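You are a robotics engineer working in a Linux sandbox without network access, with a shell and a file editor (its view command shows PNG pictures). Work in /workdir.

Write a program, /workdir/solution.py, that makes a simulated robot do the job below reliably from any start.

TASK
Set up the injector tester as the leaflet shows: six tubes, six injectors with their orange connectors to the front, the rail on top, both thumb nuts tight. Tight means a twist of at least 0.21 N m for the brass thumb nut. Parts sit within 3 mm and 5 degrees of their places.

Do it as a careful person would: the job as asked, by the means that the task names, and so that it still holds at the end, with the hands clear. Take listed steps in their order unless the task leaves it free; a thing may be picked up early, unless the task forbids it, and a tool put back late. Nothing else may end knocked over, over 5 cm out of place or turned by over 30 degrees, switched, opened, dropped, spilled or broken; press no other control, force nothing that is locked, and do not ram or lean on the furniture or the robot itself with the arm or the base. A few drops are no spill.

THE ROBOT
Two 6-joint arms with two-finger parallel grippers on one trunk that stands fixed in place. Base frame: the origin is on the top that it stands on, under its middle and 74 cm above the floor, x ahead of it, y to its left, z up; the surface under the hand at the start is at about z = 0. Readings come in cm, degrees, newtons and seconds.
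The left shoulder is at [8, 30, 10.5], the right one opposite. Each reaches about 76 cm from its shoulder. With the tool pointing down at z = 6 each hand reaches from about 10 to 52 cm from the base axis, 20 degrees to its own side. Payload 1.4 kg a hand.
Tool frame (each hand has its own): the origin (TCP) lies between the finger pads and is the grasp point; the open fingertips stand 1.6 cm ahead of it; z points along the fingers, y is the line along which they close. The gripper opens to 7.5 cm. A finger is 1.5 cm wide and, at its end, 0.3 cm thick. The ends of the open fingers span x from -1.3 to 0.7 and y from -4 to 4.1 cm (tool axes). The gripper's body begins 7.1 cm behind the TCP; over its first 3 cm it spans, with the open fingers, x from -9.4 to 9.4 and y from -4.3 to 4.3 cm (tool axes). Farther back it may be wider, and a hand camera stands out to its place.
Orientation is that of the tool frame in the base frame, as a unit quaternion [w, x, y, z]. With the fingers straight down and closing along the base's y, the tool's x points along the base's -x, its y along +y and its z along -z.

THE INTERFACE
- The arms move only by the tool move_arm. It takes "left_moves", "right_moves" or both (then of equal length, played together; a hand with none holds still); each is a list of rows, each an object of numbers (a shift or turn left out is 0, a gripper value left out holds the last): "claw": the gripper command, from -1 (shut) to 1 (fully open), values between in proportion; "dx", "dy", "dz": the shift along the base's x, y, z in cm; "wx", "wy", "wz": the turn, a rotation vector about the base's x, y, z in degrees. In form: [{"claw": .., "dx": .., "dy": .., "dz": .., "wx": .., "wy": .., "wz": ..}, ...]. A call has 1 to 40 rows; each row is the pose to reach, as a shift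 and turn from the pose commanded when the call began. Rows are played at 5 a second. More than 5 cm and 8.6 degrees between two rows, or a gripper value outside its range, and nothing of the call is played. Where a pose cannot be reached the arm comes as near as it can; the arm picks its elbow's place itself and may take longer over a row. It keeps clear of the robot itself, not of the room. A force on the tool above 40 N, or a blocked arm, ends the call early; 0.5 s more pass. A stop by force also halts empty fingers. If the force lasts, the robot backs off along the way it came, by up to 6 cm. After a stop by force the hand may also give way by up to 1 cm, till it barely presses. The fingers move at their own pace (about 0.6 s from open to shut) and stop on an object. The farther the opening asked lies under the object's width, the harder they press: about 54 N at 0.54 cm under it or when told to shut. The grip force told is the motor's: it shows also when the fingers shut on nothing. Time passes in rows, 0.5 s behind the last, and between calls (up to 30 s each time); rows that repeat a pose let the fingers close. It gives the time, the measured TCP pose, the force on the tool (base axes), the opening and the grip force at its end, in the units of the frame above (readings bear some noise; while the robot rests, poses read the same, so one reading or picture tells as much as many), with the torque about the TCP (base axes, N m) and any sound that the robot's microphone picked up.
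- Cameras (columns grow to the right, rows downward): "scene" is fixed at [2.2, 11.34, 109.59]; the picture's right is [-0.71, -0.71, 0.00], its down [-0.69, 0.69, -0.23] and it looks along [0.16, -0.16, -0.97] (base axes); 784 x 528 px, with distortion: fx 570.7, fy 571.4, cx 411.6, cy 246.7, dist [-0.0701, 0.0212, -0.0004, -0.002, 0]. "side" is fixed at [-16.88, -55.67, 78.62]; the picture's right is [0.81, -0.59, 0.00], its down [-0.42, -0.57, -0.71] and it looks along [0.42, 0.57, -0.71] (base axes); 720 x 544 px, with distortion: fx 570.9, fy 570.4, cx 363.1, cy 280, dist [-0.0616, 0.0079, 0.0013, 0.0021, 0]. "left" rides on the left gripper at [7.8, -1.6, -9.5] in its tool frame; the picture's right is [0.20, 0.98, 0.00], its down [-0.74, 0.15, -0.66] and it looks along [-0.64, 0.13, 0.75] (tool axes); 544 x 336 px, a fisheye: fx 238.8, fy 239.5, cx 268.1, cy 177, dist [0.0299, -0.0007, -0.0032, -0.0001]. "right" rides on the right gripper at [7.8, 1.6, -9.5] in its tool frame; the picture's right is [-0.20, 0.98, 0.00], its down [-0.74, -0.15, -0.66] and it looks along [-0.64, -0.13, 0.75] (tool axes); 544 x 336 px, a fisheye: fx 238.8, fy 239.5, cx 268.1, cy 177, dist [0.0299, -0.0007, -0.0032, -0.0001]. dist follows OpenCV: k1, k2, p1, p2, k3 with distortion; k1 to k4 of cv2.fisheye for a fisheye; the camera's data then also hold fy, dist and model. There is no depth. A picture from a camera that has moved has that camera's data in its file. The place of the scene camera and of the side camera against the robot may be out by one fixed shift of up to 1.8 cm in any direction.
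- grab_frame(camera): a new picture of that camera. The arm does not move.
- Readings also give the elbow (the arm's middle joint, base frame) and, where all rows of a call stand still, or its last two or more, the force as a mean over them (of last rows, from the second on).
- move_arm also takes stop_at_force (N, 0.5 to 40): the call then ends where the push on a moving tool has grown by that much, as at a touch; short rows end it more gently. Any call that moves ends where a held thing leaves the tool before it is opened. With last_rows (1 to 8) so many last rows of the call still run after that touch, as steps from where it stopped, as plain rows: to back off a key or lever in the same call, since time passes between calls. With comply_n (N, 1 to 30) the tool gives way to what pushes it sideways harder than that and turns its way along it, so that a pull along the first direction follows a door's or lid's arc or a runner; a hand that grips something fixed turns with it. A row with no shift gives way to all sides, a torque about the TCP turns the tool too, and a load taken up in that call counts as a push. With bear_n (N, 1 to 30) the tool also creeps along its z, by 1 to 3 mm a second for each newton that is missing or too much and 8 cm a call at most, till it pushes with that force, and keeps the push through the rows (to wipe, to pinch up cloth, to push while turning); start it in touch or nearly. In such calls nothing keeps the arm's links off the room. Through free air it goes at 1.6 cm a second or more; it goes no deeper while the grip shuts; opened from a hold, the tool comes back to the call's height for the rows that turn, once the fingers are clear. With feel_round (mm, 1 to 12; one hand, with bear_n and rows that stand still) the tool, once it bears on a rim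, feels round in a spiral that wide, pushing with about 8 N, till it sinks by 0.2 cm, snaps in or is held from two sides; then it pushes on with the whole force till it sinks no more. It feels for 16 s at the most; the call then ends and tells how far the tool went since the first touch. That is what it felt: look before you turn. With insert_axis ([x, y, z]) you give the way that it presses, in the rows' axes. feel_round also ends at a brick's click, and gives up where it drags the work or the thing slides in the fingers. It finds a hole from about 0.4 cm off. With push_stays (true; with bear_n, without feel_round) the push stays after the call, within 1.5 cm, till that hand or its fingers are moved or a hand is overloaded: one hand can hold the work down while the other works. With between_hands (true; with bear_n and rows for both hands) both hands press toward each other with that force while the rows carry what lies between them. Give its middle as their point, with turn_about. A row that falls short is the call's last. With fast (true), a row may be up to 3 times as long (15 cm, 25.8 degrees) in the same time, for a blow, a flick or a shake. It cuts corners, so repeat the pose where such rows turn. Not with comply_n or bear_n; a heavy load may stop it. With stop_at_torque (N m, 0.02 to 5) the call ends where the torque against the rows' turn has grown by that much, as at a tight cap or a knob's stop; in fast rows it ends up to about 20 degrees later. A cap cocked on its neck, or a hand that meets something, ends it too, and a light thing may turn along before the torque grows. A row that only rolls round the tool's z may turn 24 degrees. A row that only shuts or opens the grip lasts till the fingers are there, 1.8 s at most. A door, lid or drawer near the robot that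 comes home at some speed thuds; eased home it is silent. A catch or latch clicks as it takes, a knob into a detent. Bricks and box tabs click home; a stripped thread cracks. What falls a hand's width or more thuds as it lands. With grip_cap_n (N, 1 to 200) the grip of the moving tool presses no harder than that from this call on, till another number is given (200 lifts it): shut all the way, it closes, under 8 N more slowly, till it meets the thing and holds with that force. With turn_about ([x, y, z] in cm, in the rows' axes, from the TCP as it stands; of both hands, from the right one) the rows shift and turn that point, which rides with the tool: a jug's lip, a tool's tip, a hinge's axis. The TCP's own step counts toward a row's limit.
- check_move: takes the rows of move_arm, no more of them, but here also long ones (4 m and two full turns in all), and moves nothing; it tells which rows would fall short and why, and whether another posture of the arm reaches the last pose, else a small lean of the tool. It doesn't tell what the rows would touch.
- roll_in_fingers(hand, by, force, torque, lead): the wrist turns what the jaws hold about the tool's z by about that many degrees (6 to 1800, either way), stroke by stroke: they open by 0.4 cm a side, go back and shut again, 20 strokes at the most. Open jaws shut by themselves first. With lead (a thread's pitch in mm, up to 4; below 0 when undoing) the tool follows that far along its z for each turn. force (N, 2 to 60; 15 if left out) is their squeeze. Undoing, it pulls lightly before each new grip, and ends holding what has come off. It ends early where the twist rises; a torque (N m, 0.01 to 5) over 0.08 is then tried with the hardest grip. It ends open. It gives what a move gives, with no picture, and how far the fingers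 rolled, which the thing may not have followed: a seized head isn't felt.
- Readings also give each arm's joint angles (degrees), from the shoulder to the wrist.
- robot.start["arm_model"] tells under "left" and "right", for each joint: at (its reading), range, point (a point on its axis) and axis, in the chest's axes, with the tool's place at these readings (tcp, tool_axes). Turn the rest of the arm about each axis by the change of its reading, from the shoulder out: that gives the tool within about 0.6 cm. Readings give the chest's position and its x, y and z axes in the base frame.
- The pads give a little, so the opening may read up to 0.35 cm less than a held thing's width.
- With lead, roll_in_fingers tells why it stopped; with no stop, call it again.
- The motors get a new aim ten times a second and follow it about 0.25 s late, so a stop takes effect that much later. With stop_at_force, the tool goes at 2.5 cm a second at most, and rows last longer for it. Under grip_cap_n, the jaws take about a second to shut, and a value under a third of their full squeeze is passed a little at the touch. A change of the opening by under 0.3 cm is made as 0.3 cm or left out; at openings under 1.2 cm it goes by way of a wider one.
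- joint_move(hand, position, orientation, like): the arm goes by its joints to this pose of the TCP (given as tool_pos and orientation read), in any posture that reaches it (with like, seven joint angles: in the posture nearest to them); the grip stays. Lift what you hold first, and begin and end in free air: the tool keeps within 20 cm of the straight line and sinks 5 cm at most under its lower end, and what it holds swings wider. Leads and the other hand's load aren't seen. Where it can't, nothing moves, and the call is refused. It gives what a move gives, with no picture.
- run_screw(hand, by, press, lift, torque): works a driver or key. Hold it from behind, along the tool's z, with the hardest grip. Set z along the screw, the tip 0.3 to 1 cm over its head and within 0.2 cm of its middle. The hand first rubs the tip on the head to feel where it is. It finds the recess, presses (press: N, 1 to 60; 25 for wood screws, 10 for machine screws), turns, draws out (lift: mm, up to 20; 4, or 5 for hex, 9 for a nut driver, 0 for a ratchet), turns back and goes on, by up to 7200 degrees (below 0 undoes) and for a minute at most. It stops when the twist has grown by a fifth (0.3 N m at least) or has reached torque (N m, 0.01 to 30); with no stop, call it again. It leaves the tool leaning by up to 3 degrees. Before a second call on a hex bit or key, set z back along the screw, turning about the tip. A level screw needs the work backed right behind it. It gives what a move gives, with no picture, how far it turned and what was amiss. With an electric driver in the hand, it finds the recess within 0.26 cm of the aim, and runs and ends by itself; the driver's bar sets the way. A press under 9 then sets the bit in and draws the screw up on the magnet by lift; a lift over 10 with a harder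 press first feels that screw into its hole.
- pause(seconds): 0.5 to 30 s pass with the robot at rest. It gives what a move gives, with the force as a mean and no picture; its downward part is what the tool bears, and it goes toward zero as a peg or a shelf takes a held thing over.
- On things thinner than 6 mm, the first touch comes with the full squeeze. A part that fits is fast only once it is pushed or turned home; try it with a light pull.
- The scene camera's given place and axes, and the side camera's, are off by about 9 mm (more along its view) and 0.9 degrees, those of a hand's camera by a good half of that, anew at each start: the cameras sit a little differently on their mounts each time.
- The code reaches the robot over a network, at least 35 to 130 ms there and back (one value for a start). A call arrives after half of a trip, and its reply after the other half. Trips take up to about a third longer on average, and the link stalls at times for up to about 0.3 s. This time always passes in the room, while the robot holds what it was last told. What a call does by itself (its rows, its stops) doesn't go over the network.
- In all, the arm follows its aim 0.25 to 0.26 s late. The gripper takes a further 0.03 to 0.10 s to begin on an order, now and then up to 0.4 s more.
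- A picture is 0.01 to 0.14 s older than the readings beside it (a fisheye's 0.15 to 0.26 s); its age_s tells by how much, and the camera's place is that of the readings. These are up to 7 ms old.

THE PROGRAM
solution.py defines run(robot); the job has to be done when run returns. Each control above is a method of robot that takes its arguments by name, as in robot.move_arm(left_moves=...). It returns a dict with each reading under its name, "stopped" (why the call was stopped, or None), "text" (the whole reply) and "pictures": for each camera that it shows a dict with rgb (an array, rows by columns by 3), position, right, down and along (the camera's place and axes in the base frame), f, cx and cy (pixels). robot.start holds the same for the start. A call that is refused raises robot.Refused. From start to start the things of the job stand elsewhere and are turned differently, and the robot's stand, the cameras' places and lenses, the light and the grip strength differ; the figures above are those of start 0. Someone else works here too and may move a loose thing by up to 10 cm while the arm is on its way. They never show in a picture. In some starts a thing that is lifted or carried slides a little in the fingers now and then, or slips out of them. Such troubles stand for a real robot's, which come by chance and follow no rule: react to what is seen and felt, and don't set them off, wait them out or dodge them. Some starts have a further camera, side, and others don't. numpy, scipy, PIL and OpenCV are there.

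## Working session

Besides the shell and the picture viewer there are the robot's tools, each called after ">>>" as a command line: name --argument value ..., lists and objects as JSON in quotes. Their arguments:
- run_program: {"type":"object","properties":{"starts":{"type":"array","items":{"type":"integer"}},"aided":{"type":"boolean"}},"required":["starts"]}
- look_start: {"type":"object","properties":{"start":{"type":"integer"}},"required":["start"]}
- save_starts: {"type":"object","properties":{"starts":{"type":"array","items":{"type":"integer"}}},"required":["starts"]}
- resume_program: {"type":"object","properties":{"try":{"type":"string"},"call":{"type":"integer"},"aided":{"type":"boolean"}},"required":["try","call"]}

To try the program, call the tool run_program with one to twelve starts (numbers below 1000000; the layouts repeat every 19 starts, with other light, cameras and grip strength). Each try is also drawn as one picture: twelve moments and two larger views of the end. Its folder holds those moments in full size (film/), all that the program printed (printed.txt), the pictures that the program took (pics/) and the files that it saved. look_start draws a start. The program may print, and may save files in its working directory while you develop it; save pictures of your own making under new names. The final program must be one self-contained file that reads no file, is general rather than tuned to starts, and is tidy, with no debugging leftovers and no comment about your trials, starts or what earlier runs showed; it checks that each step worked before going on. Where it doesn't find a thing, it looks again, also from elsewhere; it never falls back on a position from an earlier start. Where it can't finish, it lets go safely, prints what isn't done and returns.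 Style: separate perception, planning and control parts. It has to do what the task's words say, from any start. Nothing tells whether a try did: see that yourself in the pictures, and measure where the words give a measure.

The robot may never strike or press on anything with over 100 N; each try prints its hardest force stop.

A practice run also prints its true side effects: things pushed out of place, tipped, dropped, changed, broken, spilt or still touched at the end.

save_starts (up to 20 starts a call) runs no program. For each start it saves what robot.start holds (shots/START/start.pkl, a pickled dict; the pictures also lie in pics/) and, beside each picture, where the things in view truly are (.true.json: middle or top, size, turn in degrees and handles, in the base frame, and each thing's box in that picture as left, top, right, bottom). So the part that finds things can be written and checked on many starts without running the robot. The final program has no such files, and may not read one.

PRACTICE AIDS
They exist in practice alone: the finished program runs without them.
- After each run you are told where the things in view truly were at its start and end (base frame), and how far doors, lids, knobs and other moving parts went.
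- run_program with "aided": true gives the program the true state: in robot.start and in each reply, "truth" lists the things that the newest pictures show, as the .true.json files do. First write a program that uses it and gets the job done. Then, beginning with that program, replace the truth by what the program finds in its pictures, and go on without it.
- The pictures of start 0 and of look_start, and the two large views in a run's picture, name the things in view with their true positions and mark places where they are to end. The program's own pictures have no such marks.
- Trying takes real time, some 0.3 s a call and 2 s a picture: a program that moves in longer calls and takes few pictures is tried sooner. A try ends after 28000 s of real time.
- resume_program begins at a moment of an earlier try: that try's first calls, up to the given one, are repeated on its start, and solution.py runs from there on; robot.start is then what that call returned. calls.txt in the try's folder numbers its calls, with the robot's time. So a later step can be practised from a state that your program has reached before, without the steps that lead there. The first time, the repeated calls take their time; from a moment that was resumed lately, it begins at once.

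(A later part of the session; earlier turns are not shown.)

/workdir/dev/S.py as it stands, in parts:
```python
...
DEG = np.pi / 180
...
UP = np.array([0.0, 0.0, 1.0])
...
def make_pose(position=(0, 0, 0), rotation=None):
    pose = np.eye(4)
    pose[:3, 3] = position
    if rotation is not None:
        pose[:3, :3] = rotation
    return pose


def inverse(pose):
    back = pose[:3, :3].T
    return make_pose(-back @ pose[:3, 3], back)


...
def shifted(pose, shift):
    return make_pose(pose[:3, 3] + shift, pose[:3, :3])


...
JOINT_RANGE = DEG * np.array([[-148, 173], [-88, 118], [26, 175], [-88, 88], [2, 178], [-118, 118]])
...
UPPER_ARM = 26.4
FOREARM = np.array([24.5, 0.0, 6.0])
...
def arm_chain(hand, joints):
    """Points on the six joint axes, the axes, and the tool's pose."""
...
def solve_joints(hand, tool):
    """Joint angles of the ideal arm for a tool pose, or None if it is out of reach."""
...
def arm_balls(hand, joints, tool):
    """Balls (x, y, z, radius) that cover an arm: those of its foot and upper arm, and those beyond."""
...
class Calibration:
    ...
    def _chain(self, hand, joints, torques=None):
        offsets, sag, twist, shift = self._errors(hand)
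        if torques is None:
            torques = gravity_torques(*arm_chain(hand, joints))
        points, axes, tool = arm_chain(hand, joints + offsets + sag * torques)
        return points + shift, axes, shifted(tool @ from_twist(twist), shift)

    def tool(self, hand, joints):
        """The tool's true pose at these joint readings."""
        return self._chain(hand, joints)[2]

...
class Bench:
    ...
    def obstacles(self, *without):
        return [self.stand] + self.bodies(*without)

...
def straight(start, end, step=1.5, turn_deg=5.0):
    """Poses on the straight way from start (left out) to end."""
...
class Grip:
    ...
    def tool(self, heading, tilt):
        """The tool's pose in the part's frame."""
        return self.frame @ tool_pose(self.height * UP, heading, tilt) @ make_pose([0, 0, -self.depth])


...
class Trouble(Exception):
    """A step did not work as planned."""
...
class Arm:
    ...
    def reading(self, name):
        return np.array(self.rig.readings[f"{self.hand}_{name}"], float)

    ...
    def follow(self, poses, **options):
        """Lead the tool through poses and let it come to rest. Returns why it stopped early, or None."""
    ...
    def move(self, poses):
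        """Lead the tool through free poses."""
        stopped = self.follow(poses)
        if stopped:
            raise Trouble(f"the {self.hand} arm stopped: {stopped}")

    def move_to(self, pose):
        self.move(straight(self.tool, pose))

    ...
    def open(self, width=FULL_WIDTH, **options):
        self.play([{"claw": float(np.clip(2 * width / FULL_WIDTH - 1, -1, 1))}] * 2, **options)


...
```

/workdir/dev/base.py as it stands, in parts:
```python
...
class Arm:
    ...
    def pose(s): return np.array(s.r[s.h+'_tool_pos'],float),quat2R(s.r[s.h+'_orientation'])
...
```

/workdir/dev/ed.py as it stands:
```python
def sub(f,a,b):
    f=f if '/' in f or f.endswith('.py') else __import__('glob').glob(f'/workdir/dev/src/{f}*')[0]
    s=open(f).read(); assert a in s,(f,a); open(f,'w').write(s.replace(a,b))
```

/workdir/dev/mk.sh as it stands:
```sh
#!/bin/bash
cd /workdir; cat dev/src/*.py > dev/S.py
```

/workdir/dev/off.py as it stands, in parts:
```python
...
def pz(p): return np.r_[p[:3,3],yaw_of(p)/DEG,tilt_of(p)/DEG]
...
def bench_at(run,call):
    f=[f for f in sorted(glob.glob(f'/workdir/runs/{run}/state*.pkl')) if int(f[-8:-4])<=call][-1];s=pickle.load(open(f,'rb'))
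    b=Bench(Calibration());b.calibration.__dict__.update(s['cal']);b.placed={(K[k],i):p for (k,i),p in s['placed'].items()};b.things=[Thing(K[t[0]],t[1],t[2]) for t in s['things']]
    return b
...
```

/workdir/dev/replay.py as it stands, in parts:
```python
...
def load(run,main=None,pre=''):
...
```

```bash
cd /workdir; cat dev/hook.py dev/p15.py dev/probe.sh dev/final.sh
```

```text
# ---- dev hook ----
import pickle as _pk, time as _tm, traceback as _tb, os as _os
np.set_printoptions(suppress=True,linewidth=170,precision=2)
class _H: log=[]; notes=[]; npic=0; ncall=0; truth=None; replay=None; out='.'; k=0
def note(*a):
    s=f'[{_H.ncall}] '+' '.join(f'{x:.2f}' if isinstance(x,(float,np.floating)) else str(x) for x in a); _H.notes.append(s)
def tw(a,b):
    t=twist_between(a,b); return np.r_[t[:3],t[3:]/DEG]
def pz(p): return np.r_[p[:3,3],yaw_of(p)/DEG,tilt_of(p)/DEG]
def overlay(tag,pic,bodies,screens=(),sc=2):
    a=cv2.resize((255*np.clip(pic.colours,0,1)).astype(np.uint8)[:,:,::-1],None,fx=sc,fy=sc,interpolation=cv2.INTER_CUBIC)
    o=Outline(pic,bodies,screens,np.eye(4))
    if len(o):
        for p,f,c in zip(o.pixels,*o.edges(2)):
            cv2.circle(a,tuple(int(v) for v in ((p+.5)*sc-.5)*16),10,(0,255,0) if abs(f)<1.2 and c>.15 else (255,0,255),-1,cv2.LINE_AA,4)
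    _H.k+=1
    cv2.imwrite(f'{_H.out}/o{_H.ncall:04d}_{tag}.jpg',a[::-1,::-1] if pic.fisheye else a,[1,85])
class _Proxy:
    def __init__(s,robot): s._r=robot; s.start=robot.start; s.Refused=robot.Refused; s._keep('start',{},robot.start,0)
    def _keep(s,name,kw,r,dt):
        r=dict(r); 
        if r.get('pictures'): r['pictures']={c:{**p,'rgb':cv2.imencode('.png',np.asarray(p['rgb']))[1]} for c,p in r['pictures'].items()}
        if r.get('truth'): _H.truth=r['truth']
        _H.log.append((name,kw,r,dt))
    def __getattr__(s,name):
        f=getattr(s._r,name)
        def g(**kw):
            t=_tm.time(); r=f(**kw); _H.ncall+=1; s._keep(name,kw,r,_tm.time()-t); return r
        return g
def _kinds(): return {k.name:k for k in (LEAFLETS,HOLDERS,RAILS,TUBES,INJECTORS,NUTS)}
def keep(job):
    _pk.dump(dict(cal=job.rig.calibration.__dict__,mounts={h:a.mount for h,a in job.rig.arms.items()},scene=job.eyes.scene_in_stand,placed={(k.name,s):p for (k,s),p in job.bench.placed.items()},gains=job.rig.gains,
      done=[i for i,st in enumerate(job.steps) if st in job.done],last=job.last_seen,things=[(t.kind.name,t.pose,t.trust) for t in job.bench.things]),open(f'{_H.out}/state{_H.ncall:04d}.pkl','wb'))
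    open(f'{_H.out}/notes.txt','w').write('\n'.join(_H.notes)+'\n')
def restore(job):
    import base64
    _H.job=job
    if globals().get('_STATE'):
        s=_pk.loads(base64.b64decode(_STATE));K=_kinds();job.rig.calibration.__dict__.update(s['cal']);job.eyes.scene_in_stand=s['scene'];job.rig.gains=s.get('gains',{})
        job.done={job.steps[i] for i in s.get('done',[0])};job.last_seen=s.get('last')
        for h,a in job.rig.arms.items(): a.mount=s['mounts'][h]
        job.bench.placed={(K[k],i):p for (k,i),p in s['placed'].items()};job.bench.things=[Thing(K[t[0]],t[1],t[2] if len(t)>2 else 1) for t in s.get('things',[])]
        if 'left_tool_pos' not in job.rig.readings: job.rig.readings=job.rig.robot.pause(seconds=.5)
    if 'setup' in globals(): setup(job)
def tr(name,p):
    t=[t for t in _H.truth or [] if name[-4:] in t['name'] and 'holder' not in t['name']]
    t=min(t,key=lambda t:np.linalg.norm(np.array(t['centre'])-p),default=None)
    return t and (t['centre'],t['yaw'],t['tilt'],t['foot_top_z'])
def snd(r): return [l for l in r['text'].split('\n') if not l.startswith(('left_','right_','chest','time_s','stopped in'))and 'allow a turn' not in l]
_run=run
_H.fits=[];_SN={id(globals()[n]):n for n in ('STAND','TUBE','INJECTOR','RAIL','NUT','HOLDER','LEAFLET')}
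_gs=gripper_shape
def gripper_shape(h,w):
    s=_gs(h,w);_SN[id(s)]=f'gripper_shape({h!r},{float(w)})';return s
_fo=fit_outline
def fit_outline(picture,bodies,screens,frame,cov):
    m=_fo(picture,bodies,screens,frame,cov)
    if picture.fisheye: _H.fits.append(dict(call=picture.call,pose=picture.pose,gain=picture.colours[100,200]/picture.raw[100,200],bodies=[(_SN.get(id(b.shape)),b.pose) for b in bodies],screens=[(_SN.get(id(b.shape)),b.pose) for b in screens],frame=frame,cov=cov,result=m.pose,q=m.quality))
    return m
_pi=Picture.__init__
def _pinit(s,d): _pi(s,d);s.call=_H.ncall
Picture.__init__=_pinit
def run(robot):
    t=_tm.time()
    try: _run(_Proxy(robot))
    except Exception: note(_tb.format_exc()); print(_tb.format_exc()[-700:])
    finally:
        note('calls',_H.ncall,'real',_tm.time()-t,'in calls',sum(x[3] for x in _H.log))
        open(f'{_H.out}/notes.txt','w').write('\n'.join(_H.notes)+'\n')
        if not _H.replay: _pk.dump(_H.log,open('log.pkl','wb'));_pk.dump(_H.fits,open('fits.pkl','wb'))
        print('\n'.join(n[:80] for n in _H.notes if ('] TROUBLE' in n or 'NOT SEATED' in n) and 'injected' not in n)[-330:],_H.notes[-1])


def setup(job):
    rng=np.random.default_rng(int(abs(job.rig.arms['left'].reading('tool_pos').sum())*1000))
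    todo={TUBES:int(rng.random()<.4),INJECTORS:int(rng.random()<.6),NUTS:2};left=[6];side=[rng.random()<.6]
    ap=Carrier.approach
    def approach(self,stations):
        if todo.get(self.kind) and left[0] and tilt_of(self.plan.origin.part.pose)<.1:
            left[0]-=self.kind is NUTS; a=self.arm; h=rng.uniform(1,6.5)+4*(self.kind is NUTS)
            way=job.rig.space(a,[],load=a.load).raised(a.tool,job.rig.space(a,[],load=a.load).lowest(a.tool)+h)
            if self.kind is INJECTORS: way=shifted(way,rot_z(rng.uniform(0,7))@[.9,0,1])
            a.move_to(way); a.play([{'dz':1.0,'dx':rng.normal()*.3,'dy':rng.normal()*.3,'wx':rng.uniform(-5,5),'wy':-5,'claw':2*(a.width+.7)/7.5-1}]*3); a.play([{'dz':1.5}]); a.open(0)
            job.rig.picture('scene'); fell=[(t['centre'],t['yaw'],t['tilt']) for t in _H.truth if t['tilt']>8 and self.kind.name[-4:] in t['name']]; note('DROPPED',self.kind.name,h,fell)
            todo[self.kind]-=bool(fell) or self.kind is not NUTS
            raise Trouble('injected drop')
        return ap(self,stations)
    Carrier.approach=approach
    tf=job.transfer
    def transfer(things,targets,failed):
        if things[0].kind is RAILS and side[0]:
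            side[0]=False;b=job.bench;home=things[0].pose
            t=tf(things,[s for s in resting_places(b,RAILS) if tilt_of(s.part.pose)>1],[])[1];t.trust=DOUBTED;job.scout.settle_doubts()
            sg=rng.choice([1,-1]);note('SIDE',sg)
            tf(b.loose(RAILS),[Station(b,RAILS,home@make_pose([-sg*1.3,0,1.27],rot_y(sg*np.pi/2)))],[]);b.things=[t for t in b.things if t.kind is not RAILS]
            raise Trouble('injected side')
        return tf(things,targets,failed)
    job.transfer=transfer
    globals()['TRIES_PER_STEP']=18
#!/bin/bash
# probe.sh p7.py [state.pkl]  -> solution.py
cd /workdir/dev; ./mk.sh; cat S.py $1 hook.py > ../solution.py
if [ -n "$2" ]; then echo "_STATE='$(base64 -w0 $2)'" >> ../solution.py; fi
python3 -m py_compile ../solution.py
#!/bin/bash
# builds the tidy solution.py (no #D lines, no hook)
cd /workdir/dev; ./mk.sh; grep -v '#D$' S.py | python3 -c "import sys; print(sys.stdin.read().rstrip())" > ../solution.py; python3 -m py_compile ../solution.py; wc -l ../solution.py
```

```bash
cd /workdir; cat dev/src/62_grasp.py dev/src/64_plan.py
```

```text
# ======================================================================================
# Planning: viewpoints and grasps
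# ======================================================================================

def heading_from(hand, point):
    way = point - arm_base(hand)
    return np.arctan2(way[1], way[0])


def viewpoints(space, point, distances, slopes_deg, lowest, seed, count=60):
    """Free tool poses whose camera sees a point from a range of distances and of angles from the vertical."""
    random, poses = np.random.default_rng(seed), []
    for _ in range(100 * count):
        aside = DEG * random.uniform(12, 35)
        tool = tool_pose(point, heading_from(space.hand, point) + DEG * random.uniform(-80, 80),
                         DEG * random.uniform(*slopes_deg) - aside, DEG * random.uniform(-20, 20))
        eye = random.uniform(*distances) * np.array([np.sin(aside), 0, -np.cos(aside)])
        tool = tool @ make_pose(eye - camera_mount(space.hand)[:3, 3])
        if space.slack(tool) > 5 and space.lowest(tool) > lowest and space.gap(tool) > 2.9:
            poses.append(tool)
            if len(poses) == count:
                break
    return poses


def near_view_merit(picture, body, screens, earlier=None):
    """How well a picture from a planned place would show a body, and from another side than an earlier one did.

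    A part in the stand should be seen from its front.
    """
    middle = body.surface.mean(0)
    to_eye = picture.pose[:3, 3] - middle
    frontal = 1.3 - unit(to_eye)[0] if body.position[2] > 9 else 1.0
    fresh = np.linalg.norm(np.cross(unit(to_eye), unit(earlier.pose[:3, 3] - middle))) if earlier else 1.0
    return Outline(picture, [body], screens, body.pose).share ** 2 * frontal * fresh / np.linalg.norm(to_eye)


def side_view_merit(picture, part, screens, other_eye):
    """How well a picture from a planned place would show a part, beside one that is taken from other_eye.

    The stand should show below the part, and the plain bench behind it.
    """
    eye = picture.pose[:3, 3]
    ray = unit(part.position - eye)
    across = np.cross(ray, unit(part.position - other_eye))[2]
    below = picture.shows(picture.pixels(part.position - on_axis(3, 6, 9, 12, 15)))
    plain = 1.0 if ray[2] < -0.72 * abs(ray[0]) else 0.35
    return (Outline(picture, [part], screens, part.pose).share ** 2 * abs(across) * below.mean() * plain
            / np.linalg.norm(part.surface - eye, axis=1).max())


class Grip:
    """A place at which a part is held, and what it costs to use it.

    The point at height on the z axis of a frame in the part lies depth ahead of the TCP, where the part is width
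    wide. There the part may rock by about rock degrees between the pads.
    """

    def __init__(self, height, depth, width, tilts, headings=range(-180, 180, 10), cost=0.0, rock=0.3, frame=UPRIGHT):
        self.height, self.depth, self.width, self.cost, self.rock = height, depth, width, cost, rock
        self.tilts, self.headings, self.frame = np.arange(tilts[0], tilts[1] + 1, 7.5), headings, frame

    def is_felt(self, opening):
        """Whether shut fingers with this opening have the part between them."""
        return -0.4 < opening - self.width < 0.2

    def tool(self, heading, tilt):
        """The tool's pose in the part's frame."""
        return self.frame @ tool_pose(self.height * UP, heading, tilt) @ make_pose([0, 0, -self.depth])


NUT_RIM = Grip(1.39, 0.7, 2.78, (-45, 180))
GRIPS = {TUBES: [Grip(9.1, 0.3, 3.0, (-60, 120)), Grip(5.0, 0.4, 3.0, (-120, 120), cost=6),
                 *[Grip(height, 1.05, 3.0, (-150, 150), cost=10) for height in (9.1, 5.0, 1.2)]],
         INJECTORS: [Grip(4.2, 0.7, 1.88, (-60, 60), (-180, -170, -10, 0, 10, 170)),
                     Grip(6.25, 0.95, 1.38, (-105, 105), cost=5, rock=1.0),
                     Grip(2.2, 0.95, 1.86, (-120, 120), cost=12),
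                     Grip(6.25, 1.2, 1.38, (-135, 135), (-97, -83, 83, 97), cost=9, rock=1.0),
                     Grip(2.2, 1.2, 1.86, (-135, 135), (-97, -83, 83, 97), cost=13)],
         RAILS: [Grip(3.5, 0.9, 1.4, (-45, 90), rock=1.0), Grip(1.6, 0.3, 2.54, (-45, 60), (-90, 90), cost=2),
                 *[Grip(0.5, 0.3, 2.54, (-30, 45), (-90, 90), cost=6, frame=make_pose([0, y, 1.27], rot_y(-np.pi / 2)))
                   for y in (2.2, -2.2)]],
         NUTS: [NUT_RIM, Grip(1.05, 1.15, 2.78, (-172.5, 180), cost=8), Grip(0.8, 1.0, 2.78, (120, 240), cost=6)]}
SYMMETRY_DEG = {TUBES: 10, INJECTORS: 360, RAILS: 180, NUTS: 10}


class Hold:
    """One way for a hand to hold a part: a tool pose in the part's frame, and those that its symmetry makes alike."""

    def __init__(self, kind, hand, grip, tool, cost=0.0):
        self.kind, self.hand, self.grip, self.cost = kind, hand, grip, cost
        self.tools = turns(tool, SYMMETRY_DEG[kind], 0, 359)

    def fits(self):
        """Whether the part is clear of the hand, but for the pads."""
        points = transform(inverse(self.tools[0]), surface_points(self.kind.shape))
        balls = HAND_BALLS[self.hand]
        return (cdist(points, balls[:, :3]) > balls[:, 3]).all() and all(
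            Body(gripper_shape(self.hand, round(self.grip.width + play, 1)), np.eye(4)).distance(points).min() > 0
            for play in (0.1, 0.8, 1.5))


@functools.lru_cache(maxsize=None)
def holds_of(kind):
    """All holds for a kind. In the cheap ones the tool is steep and the camera sees the part's side and front."""
    holds = []
    for hand, grip in itertools.product(HANDS, GRIPS[kind]):
        for heading, tilt in itertools.product(grip.headings, grip.tilts):
            if -SYMMETRY_DEG[kind] <= 2 * heading < SYMMETRY_DEG[kind]:
                cost = grip.cost + min((tilt / 30) ** 2, 6) + 6 * (tilt < 0) + (kind is INJECTORS) * (heading / 64) ** 2
                holds.append(Hold(kind, hand, grip, grip.tool(heading * DEG, tilt * DEG), cost))
    return sorted(filter(Hold.fits, holds), key=lambda hold: hold.cost)


class Stroke:
    """How one hand turns a nut: tilted, and clockwise about the stud through some headings.

    The wrist cannot point the tool straight down as high as the nuts sit, so it cannot simply roll.
    """

    def __init__(self, hand, tilt, headings):
        self.hand, self.tilt, self.headings = hand, tilt, headings
        self.angle = headings[0] - headings[-1]
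        self.merit = self.angle - 1.2 * tilt

    def tools(self, nut):
        """The tool's poses from the stroke's start to its end."""
        return [nut @ NUT_RIM.tool(heading, self.tilt) for heading in self.headings]


def plan_strokes(space, highest, lowest):
    """The free strokes of one arm for a nut on its way between two poses."""
    for tilt in DEG * np.arange(24, 49, 6):
        def is_free(heading):
            tools = [nut @ NUT_RIM.tool(heading, tilt) for nut in (highest, lowest)]
            return all(space.slack(tool) > 4 and space.gap(tool) > 0.1 and space.gap(shifted(tool, 0.8 * UP)) > 0.8
                       for tool in tools)

        for free, run in itertools.groupby(DEG * np.arange(176, -180, -4), is_free):
            headings = np.array(list(run))
            if free and len(headings) > 8:
                yield Stroke(space.hand, tilt, headings)


# Tool poses in an injector's frame with the fingertips beside its connector. The flatter ones get farther
# under the rail.
PINCHES = [tool_pose([x, 0, z], 0, tilt * DEG) @ make_pose([0, 0, -1.6])
           for tilt, x, z in ((75, -1.2, 3.9), (67, -1.35, 3.9), (60, -1.55, 3.9), (52, -1.75, 3.8), (45, -2.0, 3.7))]
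PINCH_BACK = make_pose([0, 0, -2.5])
PINCH_WIDTH = 3.6


def plan_pinch(spaces, injector):
    """The best hand and pinch for the connector of an injector at a pose, or None."""
    for pinch in PINCHES:
        tool = injector @ pinch
        free = [space for space in spaces if all(space.slack(pose) > 3 and space.gap(pose) > 0.15
                                                 for pose in (tool, tool @ PINCH_BACK))]
        if free:
            return max(free, key=lambda space: space.slack(tool)).hand, pinch
    return None


# ======================================================================================
# Planning: transfers of parts
# ======================================================================================

# How far above its seat a part begins to enter it, and how much higher it is lined up.
ENTRY = {TUBES: 4.7, INJECTORS: 1.6, RAILS: 4.6, NUTS: 1.3}
HOVER = 0.8


class Stance:
    """A tool pose at a part, the opening of the fingers there, the shift by which they leave, and its cost."""

    def __init__(self, tool, width, back, cost):
        self.tool, self.width, self.back, self.cost = tool, width, back, cost


class Station:
    """A pose at which a part lies or may be put, and the stances in which it can be held there."""

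    def __init__(self, bench, kind, pose, thing=None, plays=(2.0, 1.0)):
        self.part, self.kind, self.thing, self.plays = Body(kind.shape, pose), kind, thing, plays
        self.entry = ENTRY[kind] if bench.is_in_stand(pose) else 1.8
        self.calibration, self.to_stand = bench.calibration, inverse(bench.stand.pose)
        self.obstacles = bench.obstacles(*([thing] if thing else bench.occupants(kind, pose)))
        self.space = functools.lru_cache(maxsize=None)(self._space)
        self.stance = functools.lru_cache(maxsize=None)(self._best_stance)

    def _space(self, hand, width):
        return Space(hand, self.calibration, self.obstacles, parked_berth(hand), width)

    def _best_stance(self, hold, spare=1.0):
        best = None
        for cost, index in sorted((self.reach_cost(hold, tool, spare), k) for k, tool in enumerate(hold.tools)):
            if cost + 1.5 >= (best.cost if best else np.inf):
                break
            best = cheapest([best, self.stance_at(hold, hold.tools[index], spare)])
        return best

    def reach_cost(self, hold, in_part, spare):
        """How awkward a tool pose is for the arm."""
        tool = self.part.pose @ in_part
        if tool[2, 2] > -0.3 - 0.15 * spare or abs(tool[2, 1]) > 0.5 - 0.1 * spare:
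            return np.inf
        slack = joint_slack(self.calibration.joints(hold.hand, shifted(tool, (self.entry + HOVER) * UP)))
        if slack > 0:
            slack = min(slack, joint_slack(self.calibration.joints(hold.hand, tool)))
        return 8 / min(slack, 20) + 15 * tool[2, 1] ** 2 if slack > 1 + 1.5 * spare else np.inf

    def hidden_share(self, hand, tool):
        eye, points = (tool @ camera_mount(hand))[:3, 3], self.part.surface[::3]
        return np.mean(np.any([body.hides(eye, points) for body in self.obstacles], axis=0))

    def stance_at(self, hold, in_part, spare, ways=None):
        """The best stance for a tool pose in the part's frame and some ways out, or None if there is no room.

        A plan keeps some room to spare (1), which may be used up (0) when it is carried out.
        """
        tool, stances, least = self.part.pose @ in_part, [], 0.1 * spare
        ways = ways or (UP, unit(UP - tool[:3, 2]), -tool[:3, 2])
        cost = self.reach_cost(hold, in_part, spare)
        clear = max(self.part.surface[:, 2].max() - tool[2, 3] + 2.5, 3.0)
        for play in self.plays if cost < np.inf else ():
            space = self.space(hold.hand, hold.grip.width + play)
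            if space.lowest(tool) < 0.4 * spare - 0.25:
                continue
            gap = space.least_gap([tool, *straight(tool, shifted(tool, (self.entry + HOVER) * UP), 2.0)], least)
            for way in ways if gap >= least else ():
                back = way * clear / way[2]
                room = min(gap, space.least_gap(straight(tool, shifted(tool, back), 2.0), least))
                if room >= least:
                    stances.append(Stance(tool, hold.grip.width + play, back, cost + 2 / np.clip(room, 0.05, 1.5)
                                          + 3 * (play < self.plays[0]) - 0.1 * space.gap(shifted(tool, back))))
            if gap > 0.7 and stances:
                break
        best = cheapest(stances)
        if best and self.thing:
            best.cost += 8 * self.hidden_share(hold.hand, tool) ** 2
        return best


def cheapest(options):
    return min((option for option in options if option), key=lambda option: option.cost, default=None)


class Transfer:
    """A plan to take a part at one station and to put it down at another."""

    def __init__(self, hold, origin, target, cost):
        self.hold, self.origin, self.target = hold, origin, target
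        self.pick = origin.stance(hold)
        self.in_part = inverse(origin.part.pose) @ self.pick.tool
        self.cost = cost + self.pick.cost + target.stance(hold).cost


def best_transfer(origins, targets, failed=()):
    """The cheapest transfer from one of some stations to one of others, which come with their later costs.

    Holds that are like those that have failed cost more.
    """
    best = None
    for hold in holds_of(origins[0].kind):
        shunned = sum(2 + 4 * (old is hold) for old in failed if (old.hand, old.grip) == (hold.hand, hold.grip))
        for (target, later_cost), origin in itertools.product(targets.items(), origins):
            cost = hold.cost + shunned + later_cost
            ends = (origin, target) if len(origins) < len(targets) else (target, origin)
            if (not best or cost + 3 < best.cost) and all(end.stance(hold) for end in ends):
                best = cheapest([best, Transfer(hold, origin, target, cost)])
    return best


LAID_DOWN = {TUBES: [UPRIGHT, *tilted(TUBE, 60)],
             INJECTORS: tilted(INJECTOR, 60, [90], (83, -83)) + tilted(INJECTOR, 90, [65], [180]),
             RAILS: turns(UPRIGHT, 30, -90, 89) + tilted(RAIL, 30),
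             NUTS: [UPRIGHT, *tilted(NUT, 45, (97.5, 60.4))]}
REGRASP_COST = 8.0


def resting_places(bench, kind, rests=None):
    """Stations near the stand at which a part can be put down to be taken in another way."""
    obstacles = np.vstack([as_balls(bench.obstacles()), TRUNK_BALLS])

    def clearance(points):
        x, y, _ = transform(inverse(bench.stand.pose), points).T
        to_things = (cdist(points[:, :2], obstacles[:, :2]) - obstacles[:, 3]).min(1)
        return np.min([to_things, points[:, 0] - 6, 26 - x, 46 - np.abs(y)], axis=0)

    grid, spots = transform(bench.stand.pose, patch(np.arange(-20, 21, 2.0), np.arange(-40, 41, 2.0), 0)), []
    most, spacing = (30, 7) if kind is RAILS else (6, 16)
    for spot in grid[np.argsort(-clearance(grid))]:
        if len(spots) < most and all(np.linalg.norm(spot - other) > spacing for other in spots):
            spots.append(spot)
    poses = [shifted(rest, spot - Body(kind.shape, rest).surface.mean(0) * [1, 1, 0])
             for spot, rest in itertools.product(spots, rests or LAID_DOWN[kind])]
    poses = [pose for pose in poses if clearance(Body(kind.shape, pose).surface[::2]).min() > 2.0]
    if kind is INJECTORS and not rests:
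        seats = [bench.seat(kind, slot) for slot in range(6)
                 if (TUBES, slot) in bench.placed and (kind, slot) not in bench.placed]
        poses += [seat @ turn for seat in seats[::2] for turn in turns(UPRIGHT, 30)]
    return [Station(bench, kind, pose) for pose in poses]


def plan_transfer(bench, things, targets, failed=()):
    """The first transfer of the best chain that brings one of some things to one of some stations, or None."""
    origins = [Station(bench, thing.kind, thing.pose, thing) for thing in things]
    targets, rests, best = dict.fromkeys(targets, 0.0), None, None
    for legs in range(1, 5):
        best = cheapest([best, best_transfer(origins, targets, failed)])
        if best and best.cost < 32 * legs:
            break
        rests = resting_places(bench, things[0].kind) if rests is None else [r for r in rests if r not in targets]
        onward = {rest: best_transfer([rest], targets) for rest in rests}
        targets = {rest: transfer.cost + REGRASP_COST for rest, transfer in onward.items() if transfer}
    return best


def plan_clearing(bench, things, failed=()):
    """A transfer that takes one of some fallen things, much as it lies, to where there is more room, or None."""
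    plans = []
    for thing in things:
        rests = turns(shifted(thing.pose, -thing.bottom * UP), 60)
        if thing.kind.upset(thing.pose) != STANDING:
            targets = dict.fromkeys(resting_places(bench, thing.kind, rests), 0.0)
            plans.append(best_transfer([Station(bench, thing.kind, thing.pose, thing)], targets, failed))
    return cheapest(plans)
```

```bash
cd /workdir/dev; cat ed.py; cp -r src src_v6; python3 - <<'E'
from ed import sub
sub('10','''    """Joint angles of the ideal arm for a tool pose, or None if it is out of reach."""''','''    """Joint angles of the ideal arm for a tool pose; for one out of reach, the elbow is past its end."""''')
sub('10','''    span, fore = np.hypot(out, up), np.hypot(FOREARM[0], FOREARM[2])
    if not 5 < span < UPPER_ARM + fore:
        return None
''','''    fore = np.hypot(FOREARM[0], FOREARM[2])
    span = min(max(np.hypot(out, up), 5), UPPER_ARM + fore - 1e-6)
''')
sub('10','''    """Degrees that the joints have left; below 0 if one is past its end or there are no such joints."""
    if joints is None:
        return -90.0
''','''    """Degrees that the joints have left; below 0 if one is past its end."""
''')
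sub('50','''truly has this pose, or None."""''','''truly has this pose."""''')
sub('50','''        if true is None:
            return None
''','')
sub('70','''        joints = solve_joints(self.hand, self.reported)
        return DEG * np.delete(self.reading("joint angles"), 2) if joints is None else joints
''','''        return solve_joints(self.hand, self.reported)
''')
sub('70','''        joints = self.rig.calibration.joints(self.hand, tool @ inverse(self.trim))
        if joints is None:
            raise Trouble("a pose is out of reach")
        return arm_chain(self.hand, joints)[2]
''','''        return arm_chain(self.hand, self.rig.calibration.joints(self.hand, tool @ inverse(self.trim)))[2]
''')
sub('70','''    def move_to(self, pose):
        self.move(straight(self.tool, pose))
''','''    def move_to(self, pose):
        self.move(straight(self.tool, pose))

    def feel_upward(self):
        """Rise a little by touch, and get off the ends of the joints."""
        joints = self.rig.calibration.joints(self.hand, shifted(self.tool, 2 * UP))
        joints = np.clip(joints, JOINT_RANGE[:, 0] + 5 * DEG, JOINT_RANGE[:, 1] - 5 * DEG)
        self.follow(straight(self.tool, self.rig.calibration.tool(self.hand, joints)), stop_at_force=15)
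''')
sub('78','''            arm.follow(straight(arm.tool, shifted(arm.tool, 2 * UP)), stop_at_force=15)
''','''            arm.feel_upward()
''')
E
./mk.sh
cd ..; grep -n "TROUBLE\|PLAN\|DROPPED\|gripped" runs/025_start77/notes.txt | awk -F'[][]' '$2>700 && $2<1000' | cut -c1-260
```

```text
def sub(f,a,b):
    f=f if '/' in f or f.endswith('.py') else __import__('glob').glob(f'/workdir/dev/src/{f}*')[0]
    s=open(f).read(); assert a in s,(f,a); open(f,'w').write(s.replace(a,b))
768:[771] == PLAN thumb nut right grip 2 43.77 [ 42.81 -25.44   1.9   59.76 180.  ] -> [45.37  0.06  1.61 90.   97.5 ] [-0.12  0.6  -0.79]
774:[784] gripped 2.70 [ 3.1 -2.2  0. ] 54.5
805:[812] == PLAN thumb nut left grip 0 7.98 [46.22 -0.29  1.4  85.24 90.  ] -> [ 31.45 -10.23  19.3    0.16   0.  ] [-0.04 -0.5  -0.87]
809:[816] CARRY TROUBLE something is not where it was []
810:[816] TROUBLE something is not where it was []
819:[825] == PLAN thumb nut left grip 0 6.99 [49.88  5.28  1.45 89.62 89.97] -> [ 31.46 -10.23  19.3    0.15   0.  ] [-0.   -0.61 -0.79]
825:[835] CARRY TROUBLE the left arm stopped: stopped in row 3 (left hand): the arm was blocked (forearm on something outside); the commanded pose is now the measured one ['the left forearm leant on something, up to 105 N', 'hardest press of base, trunk or arm
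826:[835] TROUBLE the left arm stopped: stopped in row 3 (left hand): the arm was blocked (forearm on something outside); the commanded pose is now the measured one ['the left forearm leant on something, up to 105 N', 'hardest press of base, trunk or arm so fa
828:[838] == PLAN thumb nut left grip 0 13.91 [49.61  5.3   1.47 71.09 89.96] -> [ 31.46 -10.23  19.3    0.16   0.  ] [-0.23 -0.67 -0.71]
836:[849] gripped 1.86 [-4.   0.6  1.4] 55.3
837:[851] CARRY TROUBLE the fingers missed the thumb nut ['hardest press of base, trunk or arm so far: 102 N', 'stops so far: 1']
838:[851] TROUBLE the fingers missed the thumb nut ['hardest press of base, trunk or arm so far: 102 N', 'stops so far: 1']
855:[864] == PLAN thumb nut left grip 0 9.97 [49.84  6.86  0.78 75.14 60.4 ] -> [ 31.46 -10.23  19.3    0.15   0.  ] [-0.07 -0.26 -0.96]
863:[873] gripped 1.88 [-1.9 -0.5  0.6] 54.9
864:[875] CARRY TROUBLE the fingers missed the thumb nut ['hardest press of base, trunk or arm so far: 102 N', 'stops so far: 1']
865:[875] TROUBLE the fingers missed the thumb nut ['hardest press of base, trunk or arm so far: 102 N', 'stops so far: 1']
873:[884] == PLAN thumb nut left grip 1 25.52 [ 51.22   8.17   1.4  164.92  90.  ] -> [ 31.46 -10.23  19.3    0.15   0.  ] [ 0.44 -0.28 -0.85]
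878:[893] gripped 2.70 [ 3.5 -0.2  2.2] 55.1
```

```bash
cd /workdir; cat dev/src/25_models.py; sed -n 819,828p runs/025_start77/notes.txt | cut -c1-420; cat dev/off.py
```

```text
FINGER_SECTIONS = np.array([
    [[-0.52, 0.01, 1.58], [0.59, 0.01, 1.59], [0.63, 0.28, 1.60], [-0.45, 0.28, 1.60]],
    [[-2.44, 0.05, -0.63], [0.71, 0.04, -0.83], [0.67, 0.75, -1.17], [-2.80, 0.71, -1.00]],
    [[-6.53, 0.35, -5.17], [0.55, 0.33, -5.25], [0.65, 2.53, -5.38], [-6.50, 2.54, -5.20]]])


@functools.lru_cache(maxsize=None)
def gripper_shape(hand, width):
    """The fingers at an opening, their slide and the gripper's body, in the tool frame."""
    side, half, shape = SIDE[hand], width / 2, []
    for way, root in ((side, -6.87), (-side, -6.15)):
        sections = np.array([*FINGER_SECTIONS, FINGER_SECTIONS[2] * [1, 1, 0] + [0, 0, root]])
        sections = (sections + [0, half, 0]) * [1, way, 1]
        shape += [Solid(a, b, "black", 0.2) for a, b in zip(sections, sections[1:])]
        shape.append(Solid(*[rectangle(-9.5, -6.5, way * (half + 0.3), way * (half + 2.55), z) for z in (-5.25, root)]))
    slide = [rectangle(-1, 0.75, side * (half - 3.54), side * (half + 1), z) for z in (-6.39, -7.2)]
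    housing = [rectangle(-9.4, 0.75, -max(half + 2, 4.6), max(half + 2, 4.6), z) for z in (-6.8, -11)]
    return (*shape, Solid(*slide, "black"), Solid(*housing))


def row_of_balls(start, end, radius, count):
    return np.c_[np.linspace(start, end, count), np.full(count, radius)]


HAND_BALLS = {hand: np.vstack([row_of_balls([-4.4, 0, -11], [-4.4, 0, -19], 3.8, 4),
                               row_of_balls([0, 0, -14.5], [7, -1.5 * SIDE[hand], -13], 1.8, 4),
                               [8.5, -1.75 * SIDE[hand], -10.6, 2.3]]) for hand in HANDS}
# The mast and the arms' feet, with the room that the robot keeps round them.
TRUNK_BALLS = np.vstack([[0, 0, 2, 8], row_of_balls([0, 0, 7], [-12, 0, 50], 4, 12),
                         *[row_of_balls([5, y - 8, 3], [5, y + 8, 3], 6.3, 5) for y in (30, -30)],
                         *[row_of_balls([6, y, 3], [6, y, 8], 7, 2) for y in (30, -30)]])


def arm_balls(hand, joints, tool):
    """Balls (x, y, z, radius) that cover an arm: those of its foot and upper arm, and those beyond."""
    (base, shoulder, elbow, knuckle, wrist, _), axes, _ = arm_chain(hand, joints)
    motor = wrist + 6.5 * SIDE[hand] * axes[4]
    on_hand = HAND_BALLS[hand]
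    return (np.vstack([row_of_balls(base * [1, 1, 0], base, 4.5, 4), row_of_balls(shoulder, elbow, 4.2, 9)]),
            np.vstack([row_of_balls((elbow + knuckle) / 2, knuckle, 4.0, 4), row_of_balls(knuckle, motor, 4.3, 3),
                       np.c_[transform(tool, on_hand[:, :3]), on_hand[:, 3]]]))


[825] == PLAN thumb nut left grip 0 6.99 [49.88  5.28  1.45 89.62 89.97] -> [ 31.46 -10.23  19.3    0.15   0.  ] [-0.   -0.61 -0.79]
[829] look left 1032 0.74 [ 0.07  0.01  0.03  0.08 -0.06 -0.09]
[829]   see leaflet 1 1.00 25 0.17 [-0.21  0.34  0.03  0.21  0.01  0.5 ]
[829]   see thumb nut 2 0.58 50 1.00 [ 0.01  0.26  0.12 15.14 -0.   -0.01]
[831] look left 739 0.79 [-0.   -0.02 -0.    0.03 -0.09 -0.06]
[831]   see thumb nut 2 0.40 48 1.00 [-0.02  0.27  0.02 18.52 -0.01 -0.01]
[835] CARRY TROUBLE the left arm stopped: stopped in row 3 (left hand): the arm was blocked (forearm on something outside); the commanded pose is now the measured one ['the left forearm leant on something, up to 105 N', 'hardest press of base, trunk or arm so far: 102 N', 'stops so far: 1']
[835] TROUBLE the left arm stopped: stopped in row 3 (left hand): the arm was blocked (forearm on something outside); the commanded pose is now the measured one ['the left forearm leant on something, up to 105 N', 'hardest press of base, trunk or arm so far: 102 N', 'stops so far: 1']
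[838] survey [('lea', 1, 54, -3, 0), ('hol', 1, 31, -30, 0), ('thu', 2, 50, 5, 90)]
[838] == PLAN thumb nut left grip 0 13.91 [49.61  5.3   1.47 71.09 89.96] -> [ 31.46 -10.23  19.3    0.16   0.  ] [-0.23 -0.67 -0.71]
# offline: bench from a state, sights from logged pictures
from world import *
import S
K={k.name:k for k in KINDS}
S.note=lambda *a:None;S.tw=tw;S.overlay=lambda *a:None;S.tr=lambda *a:None
def pz(p): return np.r_[p[:3,3],yaw_of(p)/DEG,tilt_of(p)/DEG]
S.pz=pz
def ax(p):
    z=p[:3,2];return np.r_[p[:3,3].round(1),round(np.arctan2(z[1],z[0])/DEG),round(tilt_of(p)/DEG),round(np.arctan2(p[2,1],-p[2,0])/DEG)]
def bench_at(run,call):
    f=[f for f in sorted(glob.glob(f'/workdir/runs/{run}/state*.pkl')) if int(f[-8:-4])<=call][-1];s=pickle.load(open(f,'rb'))
    b=Bench(Calibration());b.calibration.__dict__.update(s['cal']);b.placed={(K[k],i):p for (k,i),p in s['placed'].items()};b.things=[Thing(K[t[0]],t[1],t[2]) for t in s['things']]
    return b
def sight_at(F,call):
    f=[f for f in F if f['call']==call][-1];p,_,s=fitpic(f);g=[x for x in s if len(x.shape)==8]
    return Sight(p,g,g[-1].pose,spread(.1,.3))
```

```bash
cd /workdir; grep -l "leant\|hardest press" runs/*/notes.txt; grep -h -o "the [a-z]* [a-z ]* leant on [a-z ]*, up to [0-9]* N" runs/*/notes.txt | sort | uniq -c; grep -n "def arm_balls" -A22 dev/src/*.py | cut -d- -f3- | cut -c1-160; grep -n "TRUNK_BALLS =\|HAND_BALLS =" -A5 dev/src/*.py | cut -c1-190
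```

```text
runs/025_start77/notes.txt
      2 the left forearm leant on something, up to 105 N
dev/src/25_models.py:34:def arm_balls(hand, joints, tool):
    """Balls (x, y, z, radius) that cover an arm: those of its foot and upper arm, and those beyond."""
    (base, shoulder, elbow, knuckle, wrist, _), axes, _ = arm_chain(hand, joints)
    motor = wrist + 6.5 * SIDE[hand] * axes[4]
    on_hand = HAND_BALLS[hand]
    return (np.vstack([row_of_balls(base * [1, 1, 0], base, 4.5, 4), row_of_balls(shoulder, elbow, 4.2, 9)]),
            np.vstack([row_of_balls((elbow + knuckle) / 2, knuckle, 4.0, 4), row_of_balls(knuckle, motor, 4.3, 3),
                       np.c_[transform(tool, on_hand[:, :3]), on_hand[:, 3]]]))


dev/src/25_models.py:25:HAND_BALLS = {hand: np.vstack([row_of_balls([-4.4, 0, -11], [-4.4, 0, -19], 3.8, 4),
dev/src/25_models.py-26-                               row_of_balls([0, 0, -14.5], [7, -1.5 * SIDE[hand], -13], 1.8, 4),
dev/src/25_models.py-27-                               [8.5, -1.75 * SIDE[hand], -10.6, 2.3]]) for hand in HANDS}
dev/src/25_models.py-28-# The mast and the arms' feet, with the room that the robot keeps round them.
dev/src/25_models.py:29:TRUNK_BALLS = np.vstack([[0, 0, 2, 8], row_of_balls([0, 0, 7], [-12, 0, 50], 4, 12),
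dev/src/25_models.py-30-                         *[row_of_balls([5, y - 8, 3], [5, y + 8, 3], 6.3, 5) for y in (30, -30)],
dev/src/25_models.py-31-                         *[row_of_balls([6, y, 3], [6, y, 8], 7, 2) for y in (30, -30)]])
dev/src/25_models.py-32-
dev/src/25_models.py-33-
dev/src/25_models.py-34-def arm_balls(hand, joints, tool):
```

```bash
cd /workdir/dev; cat > t_fore.py <<'E'
from off import *
np.set_printoptions(suppress=True,precision=2,linewidth=170)
run='025_start77'
L=pickle.load(open(f'/workdir/runs/{run}/log.pkl','rb'))
b=bench_at(run,835)
for c in range(826,837):
    n,kw,r,_=L[c]
    if n!='move_arm': continue
    rows=kw.get('left_moves')
    print(c,len(rows or []),{k:round(v,2) for k,v in (rows or [{}])[-1].items()},r['left_tool_pos'],r['left_wrist_force'],r['left_joint angles'],r['left_elbow'])
r=L[835][2]
rep=make_pose(np.array(r['left_tool_pos']),Rotation.from_quat(np.roll(r['left_orientation'],-1)).as_matrix())
j=solve_joints('left',rep);t=b.calibration.tool('left',j)
print(pz(t),t[:3,:3]);print(b.calibration._chain('left',j)[0]);print(arm_chain('left',j)[0])
near,far=arm_balls('left',j,t)
for o in b.obstacles():
    P=o.surface;print(getattr(getattr(o,'kind',None),'name',len(o.shape)),o.position,(cdist(far[:,:3],P).min(1)-far[:,3]).min().round(2))
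print(L[835][2]['text'][-500:])
E
python3 t_fore.py
```

```text
826 2 {'claw': 0.27} [43.1, 1.35, 15.29] [-4.7, 2.5, -3.0] [35.8, 36.9, 0.0, 49.2, 80.2, 99.4, 78.7] [20.52, 19.6, 31.59]
827 20 {'dx': 6.7, 'dy': 7.89, 'dz': -9.19, 'wx': -43.69, 'wy': 27.35, 'wz': 37.97} [49.83, 9.33, 5.83] [0.4, 0.2, 0.8] [9.2, 38.1, 0.0, 83.6, 47.5, 53.3, 102.1] [24.08, 27.1, 31.31]
828 2 {'claw': 0.27} [49.82, 9.33, 5.82] [0.8, -0.6, 0.6] [9.2, 38.1, 0.0, 83.6, 47.5, 53.3, 102.2] [24.08, 27.1, 31.31]
830 4 {'dx': -0.11, 'dy': -2.57, 'dz': -2.99, 'wx': -0.76, 'wy': -0.06, 'wz': -0.17} [49.77, 6.69, 3.02] [0.3, 0.8, 1.3] [12.4, 40.9, 0.0, 86.3, 39.5, 53.0, 105.7] [24.9, 25.88, 30.42]
832 4 {'dx': 0.17, 'dy': -0.06, 'dz': -0.39, 'wx': 0.97, 'wy': -0.12, 'wz': -12.64} [49.81, 6.67, 2.66] [-5.7, 1.3, 2.6] [12.0, 50.8, 0.0, 68.5, 57.7, 52.1, 90.0] [28.0, 25.3, 27.19]
833 2 {'dx': 0.14, 'dy': -0.05, 'dz': -0.13, 'wx': 0.21, 'wy': -0.51, 'wz': -4.09} [49.9, 6.59, 2.53] [-8.1, 1.3, 1.8] [12.1, 54.5, 0.0, 61.7, 63.4, 52.1, 85.0] [29.0, 25.1, 25.78]
834 2 {'dx': 0.08, 'dy': 0.0, 'dz': -0.04, 'wx': 0.16, 'wy': -0.26, 'wz': -1.27} [50.3, 6.65, 3.17] [-7.7, 2.1, 5.5] [12.0, 54.9, 0.0, 59.4, 64.8, 52.2, 83.4] [29.1, 25.12, 25.7]
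835 3 {'dx': -0.2, 'dy': -0.04, 'dz': -0.49, 'wx': 0.43, 'wy': 0.86, 'wz': -0.51} [51.66, 7.1, 4.94] [-3.7, 2.8, -2.9] [11.1, 55.1, 0.0, 55.1, 66.6, 52.1, 83.2] [29.21, 25.39, 25.61]
836 36 {'dx': -20.23, 'dy': 54.28, 'dz': 16.97, 'wx': 43.14, 'wy': -23.57, 'wz': 26.23} [31.56, 61.2, 21.71] [1.5, 3.1, 2.1] [-60.6, 21.7, 0.0, 60.6, 77.2, 73.6, 32.3] [11.82, 40.32, 35.0]
[ 51.81   7.5    4.38  83.43 142.4 ] [[-0.28 -0.95 -0.13]
 [-0.75  0.3  -0.6 ]
 [ 0.61 -0.06 -0.79]]
[[ 7.42 29.93 10.03]
 [ 9.38 29.55 10.03]
 [30.7  25.37 25.04]
 [55.3  20.54 22.29]
 [55.17 20.57 14.89]
 [55.17 20.57 14.89]]
[[ 6.   30.   10.5 ]
 [ 7.96 29.61 10.5 ]
 [29.23 25.43 25.57]
 [53.83 20.59 22.78]
 [54.23 20.51 15.4 ]
 [54.23 20.51 15.4 ]]
18 [31.42  4.97  0.  ] 6.82
8 [31.39 16.47  2.  ] 12.15
8 [31.45 -6.53  2.  ] 22.03
8 [31.4  11.87  2.  ] 14.22
8 [31.44 -1.93  2.  ] 20.04
8 [31.41  7.27  2.  ] 17.08
8 [31.42  2.67  2.  ] 18.66
10 [31.39 16.47 10.4 ] 9.55
10 [31.45 -6.53 10.4 ] 21.98
10 [31.4  11.87 10.4 ] 12.27
10 [31.44 -1.93 10.4 ] 19.91
10 [31.41  7.27 10.4 ] 15.62
10 [31.42  2.67 10.4 ] 18.52
6 [31.42  4.97 16.  ] 6.6
4 [31.38 20.17 18.67] 5.94
leaflet [53.92 -2.93  0.32] 0.88
holder [ 30.83 -29.77  -0.06] 34.52
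thumb nut [49.61  5.3   1.47] 9.75
joint angles: [-104.9, -0.3, 0.0, 76.4, 77.9, 91.5, -0.2]
right_elbow: [5.5, -31.81, 36.9]
left joints allow a turn about the tool's z of: [50.0, -30.0]
the left forearm leant on something, up to 105 N
chest position: [0.03, -0.01, 10.49]
chest axes: [[1.0, -0.0001, 0.0], [0.0001, 1.0, 0.0], [0.0, 0.0, 1.0]]
hardest press of base, trunk or arm so far: 102 N
stops so far: 1
stopped in row 3 (left hand): the arm was blocked (forearm on something outside); the commanded pose is now the measured one
```

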